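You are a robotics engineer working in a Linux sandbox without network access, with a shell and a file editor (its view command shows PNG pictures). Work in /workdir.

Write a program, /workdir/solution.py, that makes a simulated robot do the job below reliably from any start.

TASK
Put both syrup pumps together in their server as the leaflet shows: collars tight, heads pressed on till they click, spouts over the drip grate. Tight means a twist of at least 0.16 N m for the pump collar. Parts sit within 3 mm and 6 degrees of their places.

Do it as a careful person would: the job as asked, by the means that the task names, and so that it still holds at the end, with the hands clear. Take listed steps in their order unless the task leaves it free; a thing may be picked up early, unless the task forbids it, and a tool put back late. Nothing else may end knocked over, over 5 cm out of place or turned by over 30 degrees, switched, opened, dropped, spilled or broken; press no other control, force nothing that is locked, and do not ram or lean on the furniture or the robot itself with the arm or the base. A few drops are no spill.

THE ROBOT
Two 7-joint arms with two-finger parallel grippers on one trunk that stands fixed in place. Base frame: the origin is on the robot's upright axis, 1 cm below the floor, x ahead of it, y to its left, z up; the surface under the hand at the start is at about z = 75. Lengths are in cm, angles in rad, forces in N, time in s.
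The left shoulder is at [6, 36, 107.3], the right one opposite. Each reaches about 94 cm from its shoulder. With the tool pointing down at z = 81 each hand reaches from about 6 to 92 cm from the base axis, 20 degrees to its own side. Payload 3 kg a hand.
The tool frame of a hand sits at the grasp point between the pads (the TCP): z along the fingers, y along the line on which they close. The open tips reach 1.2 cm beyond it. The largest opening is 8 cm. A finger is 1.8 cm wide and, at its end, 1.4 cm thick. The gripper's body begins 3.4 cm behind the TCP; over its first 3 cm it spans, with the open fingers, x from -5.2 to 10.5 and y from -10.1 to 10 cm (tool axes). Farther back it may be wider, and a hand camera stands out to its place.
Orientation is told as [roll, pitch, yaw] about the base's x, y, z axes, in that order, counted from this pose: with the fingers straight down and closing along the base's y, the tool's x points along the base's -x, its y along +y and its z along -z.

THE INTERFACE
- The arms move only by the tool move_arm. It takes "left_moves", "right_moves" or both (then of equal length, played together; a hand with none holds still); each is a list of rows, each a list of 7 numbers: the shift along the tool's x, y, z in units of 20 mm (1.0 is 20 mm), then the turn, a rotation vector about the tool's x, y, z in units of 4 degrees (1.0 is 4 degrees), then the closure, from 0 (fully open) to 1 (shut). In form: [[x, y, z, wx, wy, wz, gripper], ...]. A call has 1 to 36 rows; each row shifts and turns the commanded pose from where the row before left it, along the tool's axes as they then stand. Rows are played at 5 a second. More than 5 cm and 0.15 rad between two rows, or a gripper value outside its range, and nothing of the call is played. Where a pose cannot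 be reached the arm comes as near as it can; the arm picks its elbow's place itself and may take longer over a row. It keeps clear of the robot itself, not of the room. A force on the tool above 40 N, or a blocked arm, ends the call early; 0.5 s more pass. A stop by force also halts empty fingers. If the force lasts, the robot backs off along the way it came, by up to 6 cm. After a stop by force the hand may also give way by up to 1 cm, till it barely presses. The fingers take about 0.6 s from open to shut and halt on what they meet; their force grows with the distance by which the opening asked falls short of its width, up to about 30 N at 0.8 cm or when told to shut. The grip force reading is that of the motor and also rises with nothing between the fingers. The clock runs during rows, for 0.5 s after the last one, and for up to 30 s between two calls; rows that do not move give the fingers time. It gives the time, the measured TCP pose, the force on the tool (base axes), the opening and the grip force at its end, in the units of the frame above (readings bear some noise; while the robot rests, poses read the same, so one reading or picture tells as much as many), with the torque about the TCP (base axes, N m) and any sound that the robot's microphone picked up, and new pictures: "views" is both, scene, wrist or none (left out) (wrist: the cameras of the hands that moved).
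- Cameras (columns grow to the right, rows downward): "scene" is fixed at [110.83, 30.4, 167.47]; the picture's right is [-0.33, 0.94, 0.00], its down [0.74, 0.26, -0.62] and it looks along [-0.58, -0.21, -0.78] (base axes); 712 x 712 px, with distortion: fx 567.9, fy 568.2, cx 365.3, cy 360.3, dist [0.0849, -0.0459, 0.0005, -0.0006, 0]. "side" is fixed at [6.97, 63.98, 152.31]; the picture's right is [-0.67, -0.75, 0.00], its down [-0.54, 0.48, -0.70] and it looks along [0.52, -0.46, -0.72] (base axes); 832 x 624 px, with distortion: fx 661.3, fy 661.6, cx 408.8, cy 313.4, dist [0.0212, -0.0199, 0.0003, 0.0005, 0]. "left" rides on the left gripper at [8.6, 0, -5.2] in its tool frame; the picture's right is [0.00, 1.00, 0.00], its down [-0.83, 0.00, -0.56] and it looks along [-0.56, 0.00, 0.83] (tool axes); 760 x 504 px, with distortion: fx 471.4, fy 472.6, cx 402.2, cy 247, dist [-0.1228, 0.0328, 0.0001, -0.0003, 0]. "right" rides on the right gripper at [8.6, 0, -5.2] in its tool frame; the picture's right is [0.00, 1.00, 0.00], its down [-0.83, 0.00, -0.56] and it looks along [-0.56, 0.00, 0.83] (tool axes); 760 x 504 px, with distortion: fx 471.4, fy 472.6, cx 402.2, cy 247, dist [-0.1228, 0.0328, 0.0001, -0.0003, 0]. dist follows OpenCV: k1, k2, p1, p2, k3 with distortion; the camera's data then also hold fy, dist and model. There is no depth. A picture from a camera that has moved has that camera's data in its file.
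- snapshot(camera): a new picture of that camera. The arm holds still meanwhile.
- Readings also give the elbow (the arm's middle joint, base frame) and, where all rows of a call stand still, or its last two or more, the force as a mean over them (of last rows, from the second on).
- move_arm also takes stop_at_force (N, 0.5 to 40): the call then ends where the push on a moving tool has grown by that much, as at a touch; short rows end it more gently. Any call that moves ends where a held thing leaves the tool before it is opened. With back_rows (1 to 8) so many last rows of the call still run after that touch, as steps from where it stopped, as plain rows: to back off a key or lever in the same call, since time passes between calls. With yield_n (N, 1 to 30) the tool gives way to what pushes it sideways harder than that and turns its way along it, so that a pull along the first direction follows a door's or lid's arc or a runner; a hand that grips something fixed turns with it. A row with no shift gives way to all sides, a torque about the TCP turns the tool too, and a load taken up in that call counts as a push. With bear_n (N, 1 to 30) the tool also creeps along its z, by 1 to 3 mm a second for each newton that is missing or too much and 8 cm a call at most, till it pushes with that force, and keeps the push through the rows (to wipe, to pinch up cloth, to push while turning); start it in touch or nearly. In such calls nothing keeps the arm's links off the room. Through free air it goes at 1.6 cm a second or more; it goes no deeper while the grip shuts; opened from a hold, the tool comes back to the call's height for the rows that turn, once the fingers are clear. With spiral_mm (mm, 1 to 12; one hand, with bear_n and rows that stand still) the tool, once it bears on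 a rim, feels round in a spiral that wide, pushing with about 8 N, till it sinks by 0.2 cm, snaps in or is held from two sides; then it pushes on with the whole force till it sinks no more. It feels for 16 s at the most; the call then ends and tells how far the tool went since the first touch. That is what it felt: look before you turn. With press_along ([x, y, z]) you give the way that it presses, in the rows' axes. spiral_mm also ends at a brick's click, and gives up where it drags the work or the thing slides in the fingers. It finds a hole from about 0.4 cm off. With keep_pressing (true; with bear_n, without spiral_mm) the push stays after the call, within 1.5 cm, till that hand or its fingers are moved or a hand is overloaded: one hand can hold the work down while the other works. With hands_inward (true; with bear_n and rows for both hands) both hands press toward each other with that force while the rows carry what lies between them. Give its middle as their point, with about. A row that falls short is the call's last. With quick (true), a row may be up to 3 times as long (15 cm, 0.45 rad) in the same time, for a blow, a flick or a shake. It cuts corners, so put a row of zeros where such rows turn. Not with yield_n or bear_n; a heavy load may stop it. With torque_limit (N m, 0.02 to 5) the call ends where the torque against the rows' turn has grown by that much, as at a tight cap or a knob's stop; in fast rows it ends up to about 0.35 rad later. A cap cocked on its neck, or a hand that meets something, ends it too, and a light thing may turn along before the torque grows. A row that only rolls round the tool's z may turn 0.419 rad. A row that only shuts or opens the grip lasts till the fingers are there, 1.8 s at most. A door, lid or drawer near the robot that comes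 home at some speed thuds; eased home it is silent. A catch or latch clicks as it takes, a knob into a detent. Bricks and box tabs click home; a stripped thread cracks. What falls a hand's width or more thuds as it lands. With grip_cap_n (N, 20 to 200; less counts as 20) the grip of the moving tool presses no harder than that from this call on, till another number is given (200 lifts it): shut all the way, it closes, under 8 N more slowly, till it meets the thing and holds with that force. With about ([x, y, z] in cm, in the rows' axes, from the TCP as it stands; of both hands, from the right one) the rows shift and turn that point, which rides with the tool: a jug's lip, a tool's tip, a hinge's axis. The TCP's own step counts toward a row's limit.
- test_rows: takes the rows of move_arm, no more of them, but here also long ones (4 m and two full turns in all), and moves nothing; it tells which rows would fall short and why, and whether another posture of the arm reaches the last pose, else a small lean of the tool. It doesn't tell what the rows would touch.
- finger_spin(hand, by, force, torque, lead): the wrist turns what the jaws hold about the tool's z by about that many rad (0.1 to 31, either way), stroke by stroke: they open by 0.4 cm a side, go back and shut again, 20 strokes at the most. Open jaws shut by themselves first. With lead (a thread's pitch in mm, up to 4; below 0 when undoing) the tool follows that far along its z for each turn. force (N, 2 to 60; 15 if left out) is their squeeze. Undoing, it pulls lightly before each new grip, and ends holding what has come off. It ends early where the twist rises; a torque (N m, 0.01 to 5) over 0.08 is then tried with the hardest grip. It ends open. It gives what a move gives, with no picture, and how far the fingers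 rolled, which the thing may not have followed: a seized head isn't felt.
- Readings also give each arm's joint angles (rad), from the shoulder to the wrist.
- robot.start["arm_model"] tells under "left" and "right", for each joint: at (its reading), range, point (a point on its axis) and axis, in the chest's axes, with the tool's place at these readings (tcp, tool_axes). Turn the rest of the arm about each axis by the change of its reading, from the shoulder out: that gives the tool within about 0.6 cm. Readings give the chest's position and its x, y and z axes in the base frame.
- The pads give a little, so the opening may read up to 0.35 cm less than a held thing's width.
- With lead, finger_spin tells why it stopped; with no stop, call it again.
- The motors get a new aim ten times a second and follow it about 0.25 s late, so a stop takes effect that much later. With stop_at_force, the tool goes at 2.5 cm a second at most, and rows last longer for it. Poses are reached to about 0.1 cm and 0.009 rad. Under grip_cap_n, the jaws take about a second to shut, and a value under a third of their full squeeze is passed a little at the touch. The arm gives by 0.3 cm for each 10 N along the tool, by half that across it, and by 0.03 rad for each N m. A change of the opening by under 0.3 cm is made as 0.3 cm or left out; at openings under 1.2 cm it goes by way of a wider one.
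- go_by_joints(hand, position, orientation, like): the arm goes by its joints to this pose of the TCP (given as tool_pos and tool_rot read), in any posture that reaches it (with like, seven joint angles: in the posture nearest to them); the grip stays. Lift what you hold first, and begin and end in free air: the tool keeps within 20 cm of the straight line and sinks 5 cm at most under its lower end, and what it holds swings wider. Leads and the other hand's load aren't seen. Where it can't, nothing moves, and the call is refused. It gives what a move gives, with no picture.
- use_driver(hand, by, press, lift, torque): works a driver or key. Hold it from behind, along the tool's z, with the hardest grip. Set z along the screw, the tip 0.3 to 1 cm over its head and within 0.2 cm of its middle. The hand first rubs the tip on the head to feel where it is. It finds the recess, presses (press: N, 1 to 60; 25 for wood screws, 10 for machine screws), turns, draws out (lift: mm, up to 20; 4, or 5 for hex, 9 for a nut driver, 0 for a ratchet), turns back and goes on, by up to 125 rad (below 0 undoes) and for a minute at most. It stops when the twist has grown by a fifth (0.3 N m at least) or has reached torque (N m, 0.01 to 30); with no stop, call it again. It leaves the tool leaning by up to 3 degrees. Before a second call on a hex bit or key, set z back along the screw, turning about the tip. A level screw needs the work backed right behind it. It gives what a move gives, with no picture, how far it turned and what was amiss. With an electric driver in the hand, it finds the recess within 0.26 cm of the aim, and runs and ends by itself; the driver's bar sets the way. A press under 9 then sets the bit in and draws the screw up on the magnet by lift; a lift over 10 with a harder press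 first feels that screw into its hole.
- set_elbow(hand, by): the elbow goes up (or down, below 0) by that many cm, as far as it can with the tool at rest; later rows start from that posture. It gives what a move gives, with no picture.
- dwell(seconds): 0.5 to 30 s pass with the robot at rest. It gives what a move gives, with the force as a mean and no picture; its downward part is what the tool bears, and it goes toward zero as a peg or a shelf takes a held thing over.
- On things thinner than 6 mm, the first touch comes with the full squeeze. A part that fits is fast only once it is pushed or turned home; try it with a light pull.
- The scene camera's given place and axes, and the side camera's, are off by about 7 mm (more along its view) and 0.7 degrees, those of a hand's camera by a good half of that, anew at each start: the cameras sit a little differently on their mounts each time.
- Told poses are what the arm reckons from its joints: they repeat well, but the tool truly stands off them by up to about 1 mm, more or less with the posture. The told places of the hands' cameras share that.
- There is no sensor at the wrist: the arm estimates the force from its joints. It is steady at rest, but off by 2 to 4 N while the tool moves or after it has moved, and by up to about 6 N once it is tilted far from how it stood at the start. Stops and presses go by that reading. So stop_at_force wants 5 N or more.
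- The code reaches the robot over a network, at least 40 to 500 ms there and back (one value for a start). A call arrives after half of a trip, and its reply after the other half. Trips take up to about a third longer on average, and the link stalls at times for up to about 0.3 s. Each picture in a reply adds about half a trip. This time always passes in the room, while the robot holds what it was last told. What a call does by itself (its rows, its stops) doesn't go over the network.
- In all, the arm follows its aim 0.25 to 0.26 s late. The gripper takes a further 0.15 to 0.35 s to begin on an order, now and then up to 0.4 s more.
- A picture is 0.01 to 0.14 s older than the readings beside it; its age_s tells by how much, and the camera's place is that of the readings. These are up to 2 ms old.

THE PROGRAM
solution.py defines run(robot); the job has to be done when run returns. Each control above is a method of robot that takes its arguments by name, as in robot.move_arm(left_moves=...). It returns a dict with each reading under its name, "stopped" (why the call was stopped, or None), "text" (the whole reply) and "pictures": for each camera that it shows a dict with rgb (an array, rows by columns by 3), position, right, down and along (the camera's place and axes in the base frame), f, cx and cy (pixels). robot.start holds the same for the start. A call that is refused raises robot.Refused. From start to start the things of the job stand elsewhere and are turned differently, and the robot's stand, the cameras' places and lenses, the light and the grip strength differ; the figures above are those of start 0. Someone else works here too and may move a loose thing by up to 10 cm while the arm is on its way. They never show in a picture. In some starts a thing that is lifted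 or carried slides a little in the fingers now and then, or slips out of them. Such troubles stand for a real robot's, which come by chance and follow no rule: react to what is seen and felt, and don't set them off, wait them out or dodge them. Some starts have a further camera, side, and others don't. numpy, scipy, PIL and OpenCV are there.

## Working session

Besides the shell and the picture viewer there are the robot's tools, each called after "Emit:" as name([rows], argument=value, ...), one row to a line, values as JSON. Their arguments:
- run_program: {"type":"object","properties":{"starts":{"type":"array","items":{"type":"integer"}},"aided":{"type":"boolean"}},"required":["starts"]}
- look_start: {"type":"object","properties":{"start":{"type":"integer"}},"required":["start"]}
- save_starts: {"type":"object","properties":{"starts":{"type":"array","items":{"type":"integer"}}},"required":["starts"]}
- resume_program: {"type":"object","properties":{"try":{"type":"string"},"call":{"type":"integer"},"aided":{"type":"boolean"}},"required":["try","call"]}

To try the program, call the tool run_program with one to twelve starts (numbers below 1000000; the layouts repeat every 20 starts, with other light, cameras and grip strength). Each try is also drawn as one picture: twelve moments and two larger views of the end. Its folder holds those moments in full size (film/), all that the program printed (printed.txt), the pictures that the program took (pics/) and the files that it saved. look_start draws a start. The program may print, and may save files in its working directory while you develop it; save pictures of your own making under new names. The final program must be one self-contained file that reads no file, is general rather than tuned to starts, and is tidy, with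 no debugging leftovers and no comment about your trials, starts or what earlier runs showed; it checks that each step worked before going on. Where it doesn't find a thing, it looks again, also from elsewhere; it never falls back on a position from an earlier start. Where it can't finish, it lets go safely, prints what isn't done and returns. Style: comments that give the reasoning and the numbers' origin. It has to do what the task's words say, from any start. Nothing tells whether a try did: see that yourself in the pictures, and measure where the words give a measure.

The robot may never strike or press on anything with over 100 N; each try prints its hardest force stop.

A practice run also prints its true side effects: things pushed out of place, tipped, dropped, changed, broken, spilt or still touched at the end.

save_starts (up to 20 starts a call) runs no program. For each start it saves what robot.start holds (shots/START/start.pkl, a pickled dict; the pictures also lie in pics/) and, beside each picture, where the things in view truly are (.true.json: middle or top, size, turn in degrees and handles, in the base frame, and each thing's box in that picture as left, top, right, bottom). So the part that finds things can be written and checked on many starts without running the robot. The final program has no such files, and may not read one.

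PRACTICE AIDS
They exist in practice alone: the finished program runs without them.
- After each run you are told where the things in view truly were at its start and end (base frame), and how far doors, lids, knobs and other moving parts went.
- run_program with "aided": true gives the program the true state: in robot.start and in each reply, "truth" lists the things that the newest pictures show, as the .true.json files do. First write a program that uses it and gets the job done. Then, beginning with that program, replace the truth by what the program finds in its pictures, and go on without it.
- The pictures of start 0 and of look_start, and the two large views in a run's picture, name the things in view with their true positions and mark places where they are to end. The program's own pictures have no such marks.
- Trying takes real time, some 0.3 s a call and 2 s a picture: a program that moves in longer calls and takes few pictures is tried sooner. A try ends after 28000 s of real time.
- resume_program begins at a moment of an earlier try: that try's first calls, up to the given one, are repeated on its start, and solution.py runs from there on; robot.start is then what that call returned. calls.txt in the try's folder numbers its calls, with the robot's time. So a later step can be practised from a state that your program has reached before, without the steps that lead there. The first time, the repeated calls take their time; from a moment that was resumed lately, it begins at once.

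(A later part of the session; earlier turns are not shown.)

```bash
cd /workdir && ls | head -80 && wc -l src/*.py && cat par.sh lg.sh build.py
```

```text
build.py
cal0.pkl
camlib.py
data
dev
dl.py
e.py
e1.py
ed.py
lg.sh
lib.py
mont.py
o1.txt
o2.txt
ok.py
par.sh
pics
runs
shots
solution.py
src
src_bak1
start0
t1.py
t10.py
t11.py
t12.py
t13.py
t14.py
t15.py
t16.py
t17.py
t18.py
t2.py
t20.py
t21.py
t22.py
t23.py
t24.py
t25.py
t26.py
t27.py
t28.py
t29.py
t3.py
t30.py
t31.py
t4.py
t5.py
t6.py
t7.py
t8.py
t9.py
truth.py
v
   107 src/a_head.py
   266 src/b_models.py
   484 src/c_vision.py
    50 src/d_space.py
   271 src/e_arm.py
   155 src/f_bench.py
   355 src/g_handling.py
   357 src/h_job.py
  2045 total
#!/bin/bash
export OMP_NUM_THREADS=1 OPENBLAS_NUM_THREADS=1
python3 $1 0 1 2 3 4 5 6 7 8 9 > /tmp/a.txt 2>&1 &
python3 $1 10 11 12 13 14 15 16 17 18 19 > /tmp/b.txt 2>&1; wait; cat /tmp/a.txt /tmp/b.txt
#!/bin/bash
# lg.sh run start pattern
grep -h -E "${3:-.}" /workdir/runs/$1_start$2/log.txt | sed 's/  */ /g' | cut -c1-${4:-170}
import glob,sys
# build.py final | build.py [until=kind] [resume=statefile] [extra=file]
s=''.join(open(f).read() for f in sorted(glob.glob('/workdir/src/*.py')))
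if 'final' not in sys.argv:
    o=dict(a.split('=') for a in sys.argv[1:])
    s+=f"\nUNTIL={o.get('until')!r}\nRESUME={open(o['resume'],'rb').read() if 'resume' in o else None!r}\n"+open('/workdir/dev/debug.py').read()+(open(o['extra']).read() if 'extra' in o else '')
open('/workdir/solution.py','w').write(s); compile(s,'s','exec')
```

```bash
cd /workdir && cat src/a_head.py src/b_models.py
```

```text
"""Puts both syrup pumps together in their server, in the order of the leaflet:
grate, barrels, balls, springs, plungers, collars, heads.

Every thing is a small model of boxes, cylinders and balls. The same models are
fitted to the hand cameras' pictures and drawn into a height map, against which
every grip and path is planned. Lengths are in cm, angles in rad, forces in N.
"""
import itertools
from dataclasses import dataclass
from functools import cache, cached_property, partial

import cv2
import numpy as np
from scipy import ndimage
from scipy.spatial.transform import Rotation


class Failed(Exception):
    """A step did not work; the text says what was seen or felt."""


class Stuck(Failed):
    """The arm did not get where it was sent."""


# --------------------------------------------------------------------- poses

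X, Y, Z = np.eye(3)
# The tool's axes at zero roll, pitch and yaw.
FINGERS_DOWN = np.diag([-1.0, 1.0, -1.0, 1.0])


def shift(x=0.0, y=0.0, z=0.0):
    pose = np.eye(4)
    pose[:3, 3] = x, y, z
    return pose


def turn(vector):
    pose = np.eye(4)
    pose[:3, :3] = Rotation.from_rotvec(vector).as_matrix()
    return pose


def inverse(pose):
    return np.linalg.inv(pose)


def apply(pose, points):
    """Points moved by one pose, or by each of a stack of poses."""
    return points @ np.swapaxes(pose[..., :3, :3], -1, -2) + pose[..., None, :3, 3]


def rotation_vector(pose):
    return Rotation.from_matrix(pose[..., :3, :3]).as_rotvec()


def angle_between(first, second):
    return norm(rotation_vector(inverse(first) @ second))


def heading(pose):
    return np.arctan2(pose[1, 0], pose[0, 0])


def norm(vectors):
    return np.linalg.norm(vectors, axis=-1)


def unit(vectors):
    return vectors / (norm(vectors)[..., None] + 1e-12)


def wrap(angle, period=2 * np.pi):
    return (angle + period / 2) % period - period / 2


def tool_pose(position, yaw, lean=0.0):
    """A positive lean brings the wrist out along the yaw and the camera up."""
    return shift(*position) @ turn(Z * yaw) @ turn(Y * lean) @ FINGERS_DOWN


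def raised(pose, height):
    return shift(z=height) @ pose


def straight(start, end, step, angle_step=0.13):
    """Evenly spaced poses after start, up to end."""
    move = end[:3, 3] - start[:3, 3]
    spin = rotation_vector(inverse(start) @ end)
    count = int(np.ceil(max(norm(move) / step, norm(spin) / angle_step, 1)))
    return [shift(*move * f) @ start @ turn(spin * f) for f in np.arange(1, count + 1) / count]


def spaced(low, high, step):
    return np.linspace(low, high, int(np.ceil((high - low) / step - 1e-9)) + 1)


def lattice(*axes):
    return np.stack(np.meshgrid(*axes, indexing="ij"), -1)


def circle(count):
    angles = np.arange(count) * 2 * np.pi / count
    return np.c_[np.cos(angles), np.sin(angles), np.zeros(count)]


# -------------------------------------------------------------------- models

(TABLE, WHITE, BLACK, STEEL, MIRROR, HOLE, HOLLOW, SHADE, RED, LABEL, BLUE, PEG, COIL, SHINE, PAPER,
 FOOD, ANYTHING, ROBOT) = range(18)


class Solid:
    """A convex body about the origin of its frame; faces across z have the material `cap`."""

    def __init__(self, frame, half, cap, side=None):
        self.frame, self.half = frame, np.array(half, float)
        self.cap, self.side = cap, cap if side is None else side
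        self.corners = lattice(*[(-h, h) for h in self.half]).reshape(-1, 3)

    def moved(self, pose):
        return type(self)(pose @ self.frame, self.half, self.cap, self.side)

    def slab(self, axis, origin, rays):
        slope = np.where(abs(rays[:, axis]) < 1e-9, 1e-9, rays[:, axis])
        middle, half = -origin[..., axis] / slope, self.half[axis] / abs(slope)
        return middle - half, middle + half

    def round_span(self, origin, rays):
        a, b = (rays ** 2).sum(-1) + 1e-12, (rays * origin).sum(-1)
        square = b * b - a * ((origin ** 2).sum(-1) - self.half[0] ** 2)
        root = np.where(square > 0, np.sqrt(abs(square)), -np.inf)
        return (-b - root) / a, (-b + root) / a

    def hit(self, origin, rays):
        """How far along each ray the body begins (inf for a miss), and its material there."""
        side_in, side_out = self.side_span(origin, rays)
        cap_in, cap_out = self.slab(2, origin, rays)
        enter = np.maximum(side_in, cap_in)
        met = (enter < np.minimum(side_out, cap_out)) & (enter > 0)
        return np.where(met, enter, np.inf), np.where(cap_in > side_in, self.cap, self.side)


class Box(Solid):
    def side_span(self, origin, rays):
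        (x_in, x_out), (y_in, y_out) = self.slab(0, origin, rays), self.slab(1, origin, rays)
        return np.maximum(x_in, y_in), np.minimum(x_out, y_out)

    def edges(self, eye, step):
        """Points on the lines that can show as edges, and their directions."""
        points, directions = [], []
        for axis in range(3):
            count = int(2 * self.half[axis] / step)
            axes = [(-h, h) if h > 0.02 else (h,) for h in self.half]
            axes[axis] = (np.arange(count) - (count - 1) / 2) * step
            points.append(lattice(*axes).reshape(-1, 3))
            directions.append(np.tile(np.eye(3)[axis], (len(points[-1]), 1)))
        return np.vstack(points), np.vstack(directions)

    def skin(self, step):
        points = lattice(*[spaced(-h, h, step) for h in self.half]).reshape(-1, 3)
        return points[(abs(points) > self.half - 1e-6).any(1)]


class Cylinder(Solid):
    def side_span(self, origin, rays):
        return self.round_span(origin[..., :2], rays[:, :2])

    def rim(self, step):
        return circle(max(12, int(2 * np.pi * self.half[0] / step)))

    def edges(self, eye, step):
        radius, _, half = self.half
        rim = self.rim(step)
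        ends = (-half, half) if half > 0.02 else (half,)
        points = [rim * radius + Z * end for end in ends]
        directions = [np.cross(Z, rim) for _ in ends]
        if norm(eye[:2]) > radius:
            count = int(2 * half / step)
            line = np.outer((np.arange(count) - (count - 1) / 2) * step, Z)
            for sign in (-1, 1):
                angle = np.arctan2(eye[1], eye[0]) + sign * np.arccos(radius / norm(eye[:2]))
                points.append(line + radius * np.array([np.cos(angle), np.sin(angle), 0]))
                directions.append(np.tile(Z, (count, 1)))
        return np.vstack(points), np.vstack(directions)

    def skin(self, step):
        radius, _, half = self.half
        rim = self.rim(step) * radius
        return np.vstack([rim + Z * z for z in spaced(-half, half, step)]
                         + [rim[::2] / 2 + Z * z for z in (-half, half)])


class Ball(Solid):
    def side_span(self, origin, rays):
        return self.round_span(origin, rays)

    def edges(self, eye, step):
        across = unit(np.cross(eye, X + 0.1 * Y))
        rim = circle(16) @ [across, np.cross(unit(eye), across), unit(eye)]
        return rim * self.half[0], np.cross(unit(eye), rim)

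    def skin(self, step):
        return unit(Box.skin(self, step)) * self.half[0]


def box(x, y, z, cap, side=None, frame=np.eye(4)):
    spans = np.array([x, y, z], float)
    return Box(frame @ shift(*spans.mean(1)), np.ptp(spans, axis=1) / 2, cap, side)


def cylinder(radius, low, high, cap, side=None, frame=np.eye(4)):
    return Cylinder(frame @ shift(z=(low + high) / 2), (radius, radius, (high - low) / 2),
                    cap, side)


# All sizes are measured on the parts themselves. Each frame has its origin under the part
# as it stands upright. The server's front, and so the spouts, face its -y. Holes are drawn
# as thin dark patches. Steel that faces up mirrors the bright ceiling (STEEL), upright steel
# mirrors the table (MIRROR).
TABLE_DEPTH, WORK_WIDTH = 70, 115
WELLS = ((-5.6, 3.7), (5.6, 3.7))
SERVER_TOP = 11.2
RECESS_Y, RECESS_FLOOR, TRAY_RIM = -5.9, 0.9, 1.6
SHAPES = {
    "server": [box((-11.8, 11.8), (-2.3, 9.7), (0, SERVER_TOP), STEEL, MIRROR),
               box((-11.8, 11.8), (-9.7, -2.3), (0, TRAY_RIM), BLACK),
               box((-11.0, 11.0), (-2.32, -2.3), (2.7, 10.3), LABEL)]
    + [box((x - 3.8, x + 3.8), (y - 3.8, y + 3.8), (SERVER_TOP, SERVER_TOP + 0.01), HOLE)
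       for x, y in WELLS],
    "grate": [box((-10, 10), (-2.8, 2.8), (0, 1.8), STEEL, MIRROR)],
    "barrel": [cylinder(2.7, 0, 0.4, WHITE), cylinder(1.7, 0.4, 11.6, WHITE),
               box((-3.65, 3.65), (-3.65, 3.65), (8.7, 9.45), BLACK),
               box((-4.4, 4.4), (-4.4, 4.4), (9.45, 9.8), BLACK),
               cylinder(1.25, 11.6, 11.61, SHADE)],
    # Of the 1.6 cm ball only the part that mirrors the ceiling stands out. By the law of
    # reflection that looks like a ball of 0.7 times its size, 0.37 radii above its middle.
    "ball": [Ball(shift(z=1.09), (0.56, 0.56, 0.56), SHINE)],
    "spring": [cylinder(1.12, 0, 4.5, COIL)],
    "plunger": [cylinder(0.95, 0, 0.3, WHITE), cylinder(1.2, 0.3, 2.8, WHITE),
                cylinder(0.7, 2.8, 8.65, MIRROR), cylinder(0.6, 8.65, 8.8, STEEL)],
    "collar": [cylinder(2.3, 0, 2.2, STEEL, MIRROR), cylinder(0.75, 2.2, 2.21, HOLE),
               cylinder(1.8, -0.01, 0, HOLLOW)],
    "head": [cylinder(1.7, 0, 2.8, RED),
             cylinder(0.46, 1.5, 9.6, RED, frame=shift(z=1.8) @ turn(X * np.pi / 2)),
             cylinder(0.45, 0, 1.8, RED, frame=shift(y=-9.55))],
    "board": [box((-8, 8), (-10, 10), (0, 0.8), BLUE)]
    + [cylinder(radius, 0.8, top, BLUE, PEG, shift(x, y)) for x in (-4, 4)
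       for y, radius, top in ((6.8, 1.65, 2.0), (-0.2, 0.75, 2.0), (-6.8, 0.9, 1.1))],
    "leaflet": [box((-21, 21), (0, 30.5), (-0.03, 0), PAPER,
                    frame=shift(y=-9.6, z=0.1) @ turn(X * np.pi / 3)),
                box((-21, 21), (-9.5, 9.65), (0, 0.03), PAPER)],
    "waffle": [box((-4.1, 4.1), (-2.75, 2.75), (0, 2.2), FOOD),
               box((0.2, 3.7), (-2.3, 2.3), (2.2, 2.21), PAPER)],
    "cup": [cylinder(2.7, 0, 3.4, FOOD)],
    # From the table's near left corner: whatever shows past the edges of the work place, and a
    # block as high as a leaflet round what stands at the back of the next one.
    "floor": [box(x, y, (-0.01, 0), ANYTHING) for x, y in (
        ((-150, 0), (-250, 0)), ((TABLE_DEPTH, 250), (-250, 0)), ((-150, 250), (0, 150)),
        ((0, TABLE_DEPTH), (-250, -WORK_WIDTH)))],
    "neighbour": [box((40, TABLE_DEPTH), (-WORK_WIDTH - 40, -WORK_WIDTH), (0, 27), ANYTHING)],
}
SURROUNDINGS = ("floor", "neighbour")
# How many there are of each, in the order of the search: large and plain things first.
COUNTS = {"board": 1, "server": 1, "leaflet": 1, "grate": 1, "barrel": 2, "head": 2, "cup": 1,
          "waffle": 1, "collar": 2, "plunger": 2, "spring": 2, "ball": 2}
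SHARP_EDGED = ("board", "server", "grate", "barrel", "collar")
FAINT = ("spring", "ball")  # bright wire and a mirror show little of their outlines
SOFT = ("waffle", "cup")  # known by their colour alone

# The hand in the tool's frame, measured on pictures of one hand taken by the other: body,
# the block on its back, camera, camera strut, wrist.
PALM = 3.45
FINGER_TIP = 1.2
HAND = [box((-2.0, 2.0), (-10.2, 10.2), (-6.0, -PALM), ROBOT),
        box((-2.7, 2.7), (-10.4, 10.4), (-15.0, -6.0), ROBOT),
        box((-5.2, -2.0), (-1.6, 1.6), (-8.2, -4.5), ROBOT),
        box((-1.35, 1.35), (-1.35, 1.35), (-2.6, 0), ROBOT,
            frame=shift(8.65, 0, -5.3) @ turn(Y * -0.596)),
        box((2.7, 8.5), (-0.5, 0.5), (-9.8, -7.2), ROBOT),
        cylinder(4.6, -29.0, -11.0, WHITE)]
# The camera's frame (picture right, picture down, view) in the tool's frame, as told.
CAMERA = shift(8.68, 0, -5.2) @ turn(Y * -0.597) @ turn(Z * np.pi / 2)


def fingers(gap, margin=0.0):
    """The finger's end and its knuckle on either side of this opening."""
    frames = [turn(Z * angle) @ shift(y=gap / 2) for angle in (0, np.pi)]
    return [Box(solid.frame, solid.half + margin, ROBOT) for frame in frames for solid in (
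        box((-0.9, 0.9), (0, 1.45), (-0.8, FINGER_TIP), ROBOT, frame=frame),
        box((-1.05, 1.05), (0.9, 2.7), (-PALM, -0.8), ROBOT, frame=frame))]


@dataclass(eq=False)
class Thing:
    kind: str
    pose: np.ndarray
    solids: list = None
    fitted: tuple = None  # once a part sits in the server: its place there

    def __post_init__(self):
        self.solids = self.solids or SHAPES[self.kind]

    @property
    def position(self):
        return self.pose[:3, 3]

    @property
    def lies(self):
        return abs(self.pose[2, 2]) < 0.7

    @cached_property
    def bounds(self):
        corners = np.vstack([apply(s.frame, s.corners) for s in self.solids])
        return np.array([corners.min(0), corners.max(0)])

    @property
    def middle(self):
        return apply(self.pose, self.bounds).mean(0)

    @cached_property
    def radius(self):
        return norm(np.ptp(self.bounds, axis=0)) / 2


def skin(solids, step):
    return np.vstack([apply(solid.frame, solid.skin(step)) for solid in solids])


def cast(things, origin, rays):
    """For each unit ray: distance, material and index of the first thing that it meets."""
    depth = np.full(len(rays), np.inf)
    material, owner = np.full(len(rays), TABLE), np.full(len(rays), -1)
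    origin = np.broadcast_to(origin, rays.shape)
    for index, thing in enumerate(things):
        offset = thing.middle - origin
        miss = np.einsum("ij,ij->i", offset, offset) - np.einsum("ij,ij->i", offset, rays) ** 2
        close = np.flatnonzero(miss < thing.radius ** 2)
        if len(close) == 0:
            continue
        starts, ways = origin[close], rays[close]
        for solid in thing.solids:
            frame = thing.pose @ solid.frame
            axes = frame[:3, :3]
            distance, face = solid.hit((starts - frame[:3, 3]) @ axes, ways @ axes)
            if solid.cap == STEEL and thing.lies:  # then it is the side that faces up
                face = np.where(face == STEEL, solid.side, STEEL)
            nearer = distance < depth[close]
            won = close[nearer]
            depth[won], material[won], owner[won] = distance[nearer], face[nearer], index
    return depth, material, owner


def lying(kind, tilt):
    """The part tipped about its x axis and set down on the ground, its middle over the origin."""
    tipped = Thing(kind, turn(X * tilt))
    lowest = apply(tipped.pose, skin(tipped.solids, 0.2))[:, 2].min()
    return shift(*-tipped.middle[:2], -lowest) @ tipped.pose


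# The ways a thing can rest, each with the turn about the vertical after which it looks the
# same (0 for a round thing). The tilts follow from the widths of the two ends.
UPRIGHT = np.eye(4)
RESTS = {kind: [(UPRIGHT, 2 * np.pi)] for kind in SHAPES} | {
    "grate": [(UPRIGHT, np.pi)],
    "barrel": [(UPRIGHT, np.pi / 2), (lying("barrel", 1.39), 2 * np.pi)],
    "ball": [(UPRIGHT, 0)],
    "spring": [(UPRIGHT, 0), (lying("spring", np.pi / 2), np.pi)],
    "plunger": [(UPRIGHT, 0), (lying("plunger", 1.655), 2 * np.pi)],
    "collar": [(UPRIGHT, 0), (lying("collar", np.pi / 2), 2 * np.pi), (lying("collar", np.pi), 0)],
    "cup": [(UPRIGHT, 0)],
}
```

```bash
cd /workdir && cat src/h_job.py
```

```text
# -------------------------------------------------------------------- the job

TRAY, GRATE_TOP = (0, RECESS_Y), RECESS_FLOOR + 1.8
# The grate lies in its seat, or else up on the tray's rim, 0.7 cm higher: all round, with one
# side or with one end.
GRATE_RESTS = ([UPRIGHT, shift(z=0.7)]
               + [shift(0, 0.35 * side, 0.35) @ turn(X * 0.125 * side) for side in (-1, 1)]
               + [shift(x, 0, 0.35) @ turn(Y * -0.035 * np.sign(x)) for x in np.arange(-7.5, 8)])
# Push fits take up to 25 N.
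FIRM = 29
# With the hand straight over a collar the stem would meet the palm. At this lean, and with the
# pump's axis through this point of the fingertips, it passes 0.5 cm in front of the palm.
COLLAR_LEAN, COLLAR_GRIP = 0.7, (-0.5, 0, FINGER_TIP)
# The collar's thread, and a height at which the pads cover it from its first turn to its last.
PITCH, COLLAR_GRIP_HEIGHT = 0.3, 12.4
STROKE_STEP = np.pi / 24  # a row may turn by 0.15 rad at the most
# The 0.16 N m that the task asks for, and 0.15 N m for the scatter of the torque reading.
TIGHT = 0.31


class Job(Handling):
    """The steps of the leaflet. Each can be begun again after a failure."""

    def fitted(self, place, *kinds):
        return [part for part in self.scene.all(*kinds or PARTS) if part.fitted == place]

    def frame(self, place):
        """The frame on the table under a place in the server. A barrel has 1.5 mm of play in its
        well, so once it is in, it gives the pump's axis."""
        frame = self.scene.server.pose @ shift(*place)
        for barrel in self.fitted(place, "barrel"):
            frame[:2, 3] = barrel.position[:2]
        return frame

    def targets(self, kind, place):
        """The poses in which the part may be let go."""
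        pose = raised(self.frame(place), PARTS[kind].release)
        if kind != "grate":
            return spun(pose, kind)
        # No finger fits between grate and server, so the grate is laid in with one end still
        # out over the tray's rim, sloping by the rim's 0.7 cm over the 13 cm that are inside.
        return np.vstack([spun(pose @ shift(7.2 * end) @ turn(Y * -0.054 * end), kind)
                          for end in (-1, 1)])

    def measure_server(self, views, place):
        # One picture from close by shows too little of the server to tell its turn.
        freedom = ON_THE_TABLE if len(views) > 1 else SIDEWAYS
        if self.scene.refine(self.scene.server, views, freedom) < SEEN:
            self.doubt(self.scene.server)
        for barrel in self.fitted(place, "barrel"):
            self.scene.fit([barrel], views, 0.4, freedom)
            for part in self.fitted(place):
                part.pose[:2, 3] = barrel.position[:2]

    def line_up(self, arm, place):
        """Brings the held part over its place; returns the tool's pose for letting it go.

        Part and place are measured in the same picture, so the camera's errors drop out.
        """
        kind = arm.load.kind
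        height = PARTS[kind].hover - PARTS[kind].release
        index = self.carry(arm, self.targets(kind, place), height + 1.5)
        for _ in range(4):
            view = self.look(arm)
            if kind != "grate":  # which hides the tray
                self.measure_server([view], place)
            self.measure_load(arm, view)
            target = self.targets(kind, place)[index]
            off = inverse(raised(target, height)) @ view.tool @ arm.load.pose
            goal = target @ inverse(arm.load.pose)
            arm.move(raised(goal, height), 0.5)
            if norm(off[:3, 3]) < 0.3 and norm(rotation_vector(off)) < 0.04:
                return goal
        raise Failed(f"the {kind} can't be lined up")

    def insert(self, kind, place):
        """Fetches a part, lowers it into its place and lets go."""
        for arm in self.arms:
            arm.heard = ""
        arm = self.fetch(kind, self.targets(kind, place))
        goal = self.line_up(arm, place)
        if kind == "barrel":  # only its last centimetre is a close fit
            arm.feel(raised(goal, 1.5), 0.5)
        arm.feel(goal)
        # Plunger and head are push fits. What a push doesn't bring down stands on a rim.
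        force = FIRM if kind in ("plunger", "head") else 10
        for options in ({}, {"spiral_mm": 4}) if kind not in ("grate", "ball") else ():
            if arm.pose[2, 3] - goal[2, 3] > 0.4:
                arm.bear_down(force, **options)
        if arm.pose[2, 3] - goal[2, 3] > PARTS[kind].short:
            raise Failed(f"the {kind} did not go in")
        seats = spun(raised(self.frame(place), PARTS[kind].seat), kind)
        pose = arm.pose @ arm.load.pose
        if kind != "grate":
            pose = seats[angle_between(pose, seats).argmin()]
        self.scene.things.append(Thing(kind, pose, fitted=place))
        arm.let_go()

    def best_path(self, paths, *ignored):
        """The arm and the path of poses that leave its shut hand the most room, or None."""
        space = self.space(*ignored)
        scores = np.array([
            (self.rate(arm, paths.reshape(-1, 4, 4), 0, space).reshape(paths.shape[:2])
             - lean_of(paths) - 0.1 * angle_between(arm.aim, paths[:, 0])[:, None]).min(1)
            - 0.5 * (arm in self.parked) for arm in self.arms])
        arm, index = np.unravel_index(scores.argmax(), scores.shape)
        return (self.arms[arm], paths[index]) if np.isfinite(scores.max()) else None

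    def approach(self, part, paths, height=5):
        """Brings shut fingers to this height over the start of the best of the paths."""
        plan = self.with_room(partial(self.best_path, np.array(paths), part))
        if not plan:
            raise Failed(f"no hand has room at the {part.kind}")
        arm, path = plan
        self.travel(arm, raised(path[0], height))
        arm.set_opening(0)
        return arm, path

    def press(self, part):
        """Presses on the part's top with shut fingers; returns how high it is over its seat."""
        top = self.frame(part.fitted)[:3, 3] + Z * (PARTS[part.kind].seat + part.bounds[1, 2])
        arm, (pose,) = self.approach(part, [[tool_pose(top + Z * tip_depth(lean), yaw, lean)]
                                                 for lean in (0, 0.6, -0.6) for yaw in YAWS])
        self.measure_server([self.look(arm)], part.fitted)
        pose[:2, 3] = self.frame(part.fitted)[:2, 3]
        arm.move(raised(pose, 4))
        if arm.feel(raised(pose, -1)) > 0.2:
            arm.bear_down(FIRM)
        return arm.pose[2, 3] - pose[2, 3]

    def miss(self, part):
        part.fitted = None
        self.doubt(part)

    def inspect(self, part, distance, freedom):
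        """Measures a fitted part from two sides; returns its pose in the frame of its seat."""
        views = self.look_around(self.arms, part, distance, 2)
        self.measure_server(views, part.fitted)
        if self.scene.fit([part], views, 1.0, freedom, self.scene.server.pose[:3, :3]) < SEEN:
            self.miss(part)
        return inverse(raised(self.frame(part.fitted), PARTS[part.kind].seat)) @ part.pose

    def sweep(self, grate, points, way, height):
        """Moves the fingertips, at this height, along the way up to the handiest of the points.
        All is in the tray's frame."""
        frame, paths, onward = self.frame(TRAY), [], unit(way)
        for yaw, lean in itertools.product(YAWS, LEANS):
            pose = tool_pose((0, 0, height + tip_depth(lean)), yaw, lean)
            tips = apply(pose, skin(fingers(0)[::2], 0.2))
            tips = tips[tips[:, 2] < GRATE_TOP + 0.3] * (1, 1, 0)
            foremost = tips[tips @ onward > (tips @ onward).max() - 0.05].mean(0)
            paths += [[frame @ shift(*point - foremost + way * left) @ pose
                       for left in spaced(-1, 0, 2 / norm(way))] for point in points]
        arm, path = self.approach(grate, paths)
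        self.look(arm)
        if arm.feel(raised(path[0], GRATE_TOP + 0.9 - height), 0.5) > 0.5 or arm.feel(path[0]) > 1:
            raise Failed("the hand met something on its way to the grate")
        arm.feel(path[-1], force=10)
        arm.move(shift(*frame[:3, :3] @ (Z - onward) / 2) @ arm.pose)

    def locate_grate(self, grate):
        """Returns whether it lies in its seat. A free fit can't tell its many parallel edges
        apart, so each way in which it can rest is tried on the pictures."""
        views = self.look_around(self.arms, grate, 28, 2)
        self.measure_server(views, TRAY)
        fits = []
        for rest in GRATE_RESTS:
            grate.pose = raised(self.frame(TRAY), RECESS_FLOOR) @ rest
            fits.append((self.scene.fit([grate], views, 0.4), rest is UPRIGHT, grate.pose))
        print("   rests", np.array([fit[0] for fit in fits]))
        support, seated, grate.pose = max(fits, key=lambda fit: fit[0])
        if support < SEEN:
            self.miss(grate)
        return seated

    def finish_grate(self, grate):
        """Pushes the grate off the tray's rim until it drops into its seat. Each push ends 0.35 cm
        past the seat, which the play in the tray and the give of the fingers take up."""
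        for _ in range(4):
            x = (inverse(self.frame(TRAY)) @ grate.pose)[0, 3]
            if abs(x) > 0.25:
                end = X * np.sign(x)
                # The way slopes as the grate does, and so begins above the drying board's pegs.
                self.sweep(grate, [9.65 * end], -(abs(x) + 1.8) * (end + 0.07 * Z), TRAY_RIM + 0.3)
            else:
                # No finger fits behind it, so it is drawn forward by its top, then pushed back.
                along = np.outer((0, -3, 3, -6, 6), X)
                self.sweep(grate, along - 2 * Y, -1.5 * Y, GRATE_TOP - 0.2)
                self.sweep(grate, along - 2.45 * Y, 2.5 * Y, TRAY_RIM + 0.3)
            grate.pose = raised(self.frame(TRAY), RECESS_FLOOR)
            if self.locate_grate(grate):
                return
        raise Failed("the grate does not lie flat in its tray")

    def finish_barrel(self, barrel):
        if abs(self.inspect(barrel, 28, (0.3, 0.3, 0.3, 0, 0, 0.05))[2, 3]) > 0.35:
            raise Failed("the barrel does not sit in its well")

    def look_into_bore(self, part):
        """Seen from straight above, the bore ends in a black hole in a black seat. The ball has to
        cover the hole and the spring the seat, and both are about as light as the bore's wall."""
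        frame = self.frame(part.fitted)
        eye = frame[:3, 3] + Z * (NECK_TOP + 20)
        arm, _ = self.approach(part, [[looking(eye, 0, yaw, lean)]
                                      for lean in (0.3, 0.6, 0.85) for yaw in YAWS], 0)
        view = self.look(arm)
        self.measure_server([view], part.fitted)
        radii = np.array([0.2 if part.kind == "ball" else 1.15, 1.5])
        rings = apply(self.frame(part.fitted), radii[:, None, None] * circle(24) + Z * BORE_BOTTOM)
        covered, wall = view.colours(view.pixels(rings))[..., 0].mean(1)
        print("   bore", part.kind, round(covered - wall, 2), view.colours(view.pixels(apply(self.frame(part.fitted), np.array([.2,1.05,1.15,1.25,1.5])[:, None, None] * circle(24) + Z * BORE_BOTTOM)))[..., 0].mean(1))
        if covered < wall - 0.7:
            self.miss(part)

    def finish_plunger(self, part):
        """Only a pump with all its parts in order ends at the right height."""
        height = self.press(part)
        if abs(height) > 0.45:
            raise Failed(f"the {part.kind} ends {height:+.1f} cm from its seat")

    def finish_head(self, head):
        if "snap" not in "".join(arm.heard for arm in self.arms):
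            self.finish_plunger(head)
        # At 2.5 degrees the middle of the spout is 2 of the 3 mm allowed out of place.
        if abs(heading(self.inspect(head, 28, (0.3, 0.3, 0.3, 0, 0, 0.1)))) > np.radians(2.5):
            self.turn_spout(head)
            raise Failed("the spout was not over the grate")

    def turn_spout(self, head):
        seats, pump = self.targets("head", head.fitted), self.fitted(head.fitted)
        if plan := self.plan([head], seats, *pump):
            _, arm, grip = plan
            self.travel(arm, raised(grip, 5))
            arm.set_opening(PARTS["head"].width + SPARE_OPENING)
            if arm.feel(grip, 0.5) < 0.5:
                arm.set_opening(0, grip_cap_n=200)
                arm.play(straight(arm.aim, seats[0] @ inverse(head.pose) @ grip, 0.2, 0.03))
                head.pose = seats[0]
                arm.let_go()

    def collar_pose(self, place, yaw, sunk=0.0):
        point = self.frame(place)[:3, 3] + Z * (COLLAR_GRIP_HEIGHT - sunk)
        return tool_pose(point, yaw, COLLAR_LEAN) @ inverse(shift(*COLLAR_GRIP))

    def plan_stroke(self, place, opening, *ignored):
        """The arm, and its longest clockwise run of yaws round the pump, or None."""
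        space, runs = self.space(*self.fitted(place), *ignored), []
        poses = np.array([self.collar_pose(place, yaw) for yaw in np.arange(48) * STROKE_STEP])
        for arm in self.arms:
            scores = self.rate(arm, poses, opening, space)
            by_twist = sorted(zip(arm.chain.polar(poses)[:, 5], scores), reverse=True)
            for least in (2.6, 2.0, 0):
                for free, run in itertools.groupby(by_twist, lambda entry: entry[1] >= least):
                    yaws = np.array(list(run))[:, 0]
                    if free and len(yaws) > 3:
                        runs.append((min(len(yaws) - 1, 16) * (1 + least / 3), arm, yaws))
        if not runs:
            return None
        _, arm, yaws = max(runs, key=lambda run: run[0] - (run[1] in self.parked))
        spare = max(len(yaws) - 17, 0) // 2
        return arm, yaws[spare:len(yaws) - spare]

    def reach_round_collar(self, arm, place, yaw):
        self.travel(arm, raised(self.collar_pose(place, yaw), 8))
        arm.set_opening(PARTS["collar"].width + SPARE_OPENING)
        self.measure_server([self.look(arm)], place)
        arm.move(raised(self.collar_pose(place, yaw), 7))
        if arm.feel(self.collar_pose(place, yaw), 0.5) > 0.5:
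            raise Failed("the hand met something on its way to the collar")

    def turn_collar(self, arm, place, yaws):
        """One stroke and the way back. Returns the twist at its end, as the torque that goes when
        the fingers open; the reading itself is off by up to 0.4 N m."""
        arm.move(self.collar_pose(place, yaws[0]))
        arm.set_opening(0, grip_cap_n=24)
        if not arm.spans(PARTS["collar"].width):
            raise Failed("the fingers did not close on the collar")
        if trouble := arm.play([self.collar_pose(place, yaw, (yaws[0] - yaw) / (2 * np.pi) * PITCH)
                                for yaw in yaws[1:]]):
            raise Failed(trouble)
        axis = self.frame(place)[:3, 3]
        held = arm.twist_about(axis)
        arm.let_go()
        twist = held - arm.twist_about(axis)
        if trouble := arm.play([self.collar_pose(place, yaw) for yaw in yaws[::-1]]):
            raise Failed(trouble)
        return twist

    def finish_collar(self, collar):
        """Screws the collar down stroke by stroke. A light grip is a clutch that spares the
        thread: the pads slip at 0.7 N m at the most."""
        place, opening = collar.fitted, PARTS["collar"].width + SPARE_OPENING
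        to_go = self.inspect(collar, 22, UP_AND_DOWN)[2, 3] / PITCH * 2 * np.pi
        plan = self.with_room(partial(self.plan_stroke, place, opening))
        if not plan:
            raise Failed("no hand has room to turn the collar")
        arm, yaws = plan
        posture, twists = np.full(7, np.inf), []
        # The twist at which the pads slip varies round the collar, so the last, short strokes
        # differ in length. Two of them have to be firm.
        for short in itertools.cycle(range(3, 7)):
            if sum(twist > TIGHT for twist in twists[-5:]) >= 2:
                break
            if to_go < -4 * np.pi:
                raise Failed("the collar does not come tight")
            if abs(arm.reading("joint angles") - posture).max() > 0.4:  # the elbow drifts
                self.reach_round_collar(arm, place, yaws[0])
                posture = arm.reading("joint angles")
            stroke = yaws[:1 + max(int(to_go / STROKE_STEP), short)]
            twists.append(self.turn_collar(arm, place, stroke))
            to_go -= stroke[0] - stroke[-1]
        print("   strokes", len(yaws), round(to_go / 6.28, 2), np.array(twists))
        if abs(self.inspect(collar, 22, UP_AND_DOWN)[2, 3]) > 0.2:
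            raise Failed("the collar is not down on its seat")

    def complete(self, kind, place):
        """Fits one part and checks it, beginning again where something goes wrong."""
        finish = {"grate": self.finish_grate, "barrel": self.finish_barrel,
                  "ball": self.look_into_bore, "spring": self.look_into_bore,
                  "plunger": self.finish_plunger, "collar": self.finish_collar,
                  "head": self.finish_head}[kind]
        for attempt in range(10):
            try:
                if attempt:
                    self.recover()
                if not self.fitted(place, kind):
                    self.insert(kind, place)
                return finish(*self.fitted(place, kind))
            except Failed as failure:
                print(f"{kind}: {failure}")
        raise Failed(f"the {kind} could not be fitted")

    def stand_clear(self, arm):
        if arm.load and not arm.has_lost_load:
            self.put_down(arm)
        arm.let_go()
        self.park(arm)


def run(robot):
    job = Job(robot)
    steps = [("grate", TRAY)] + [(kind, well) for kind in list(PARTS)[1:] for well in WELLS]
    try:
        job.find_everything()
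        while steps:
            job.complete(*steps[0])
            steps.pop(0)
        job.complete("head", WELLS[0])  # looks at it again, since the hand has worked beside it
        print("Both pumps are put together.")
    except Failed as failure:
        left = ", ".join(kind for kind, _ in steps) or "the last check of the heads"
        print(f"Stopped: {failure}. Not done: {left}.")
    for arm in sorted(job.arms, key=lambda arm: not arm.load):
        try:
            job.stand_clear(arm)
        except Failed as failure:
            print(f"The {arm.hand} hand is not clear: {failure}.")
```

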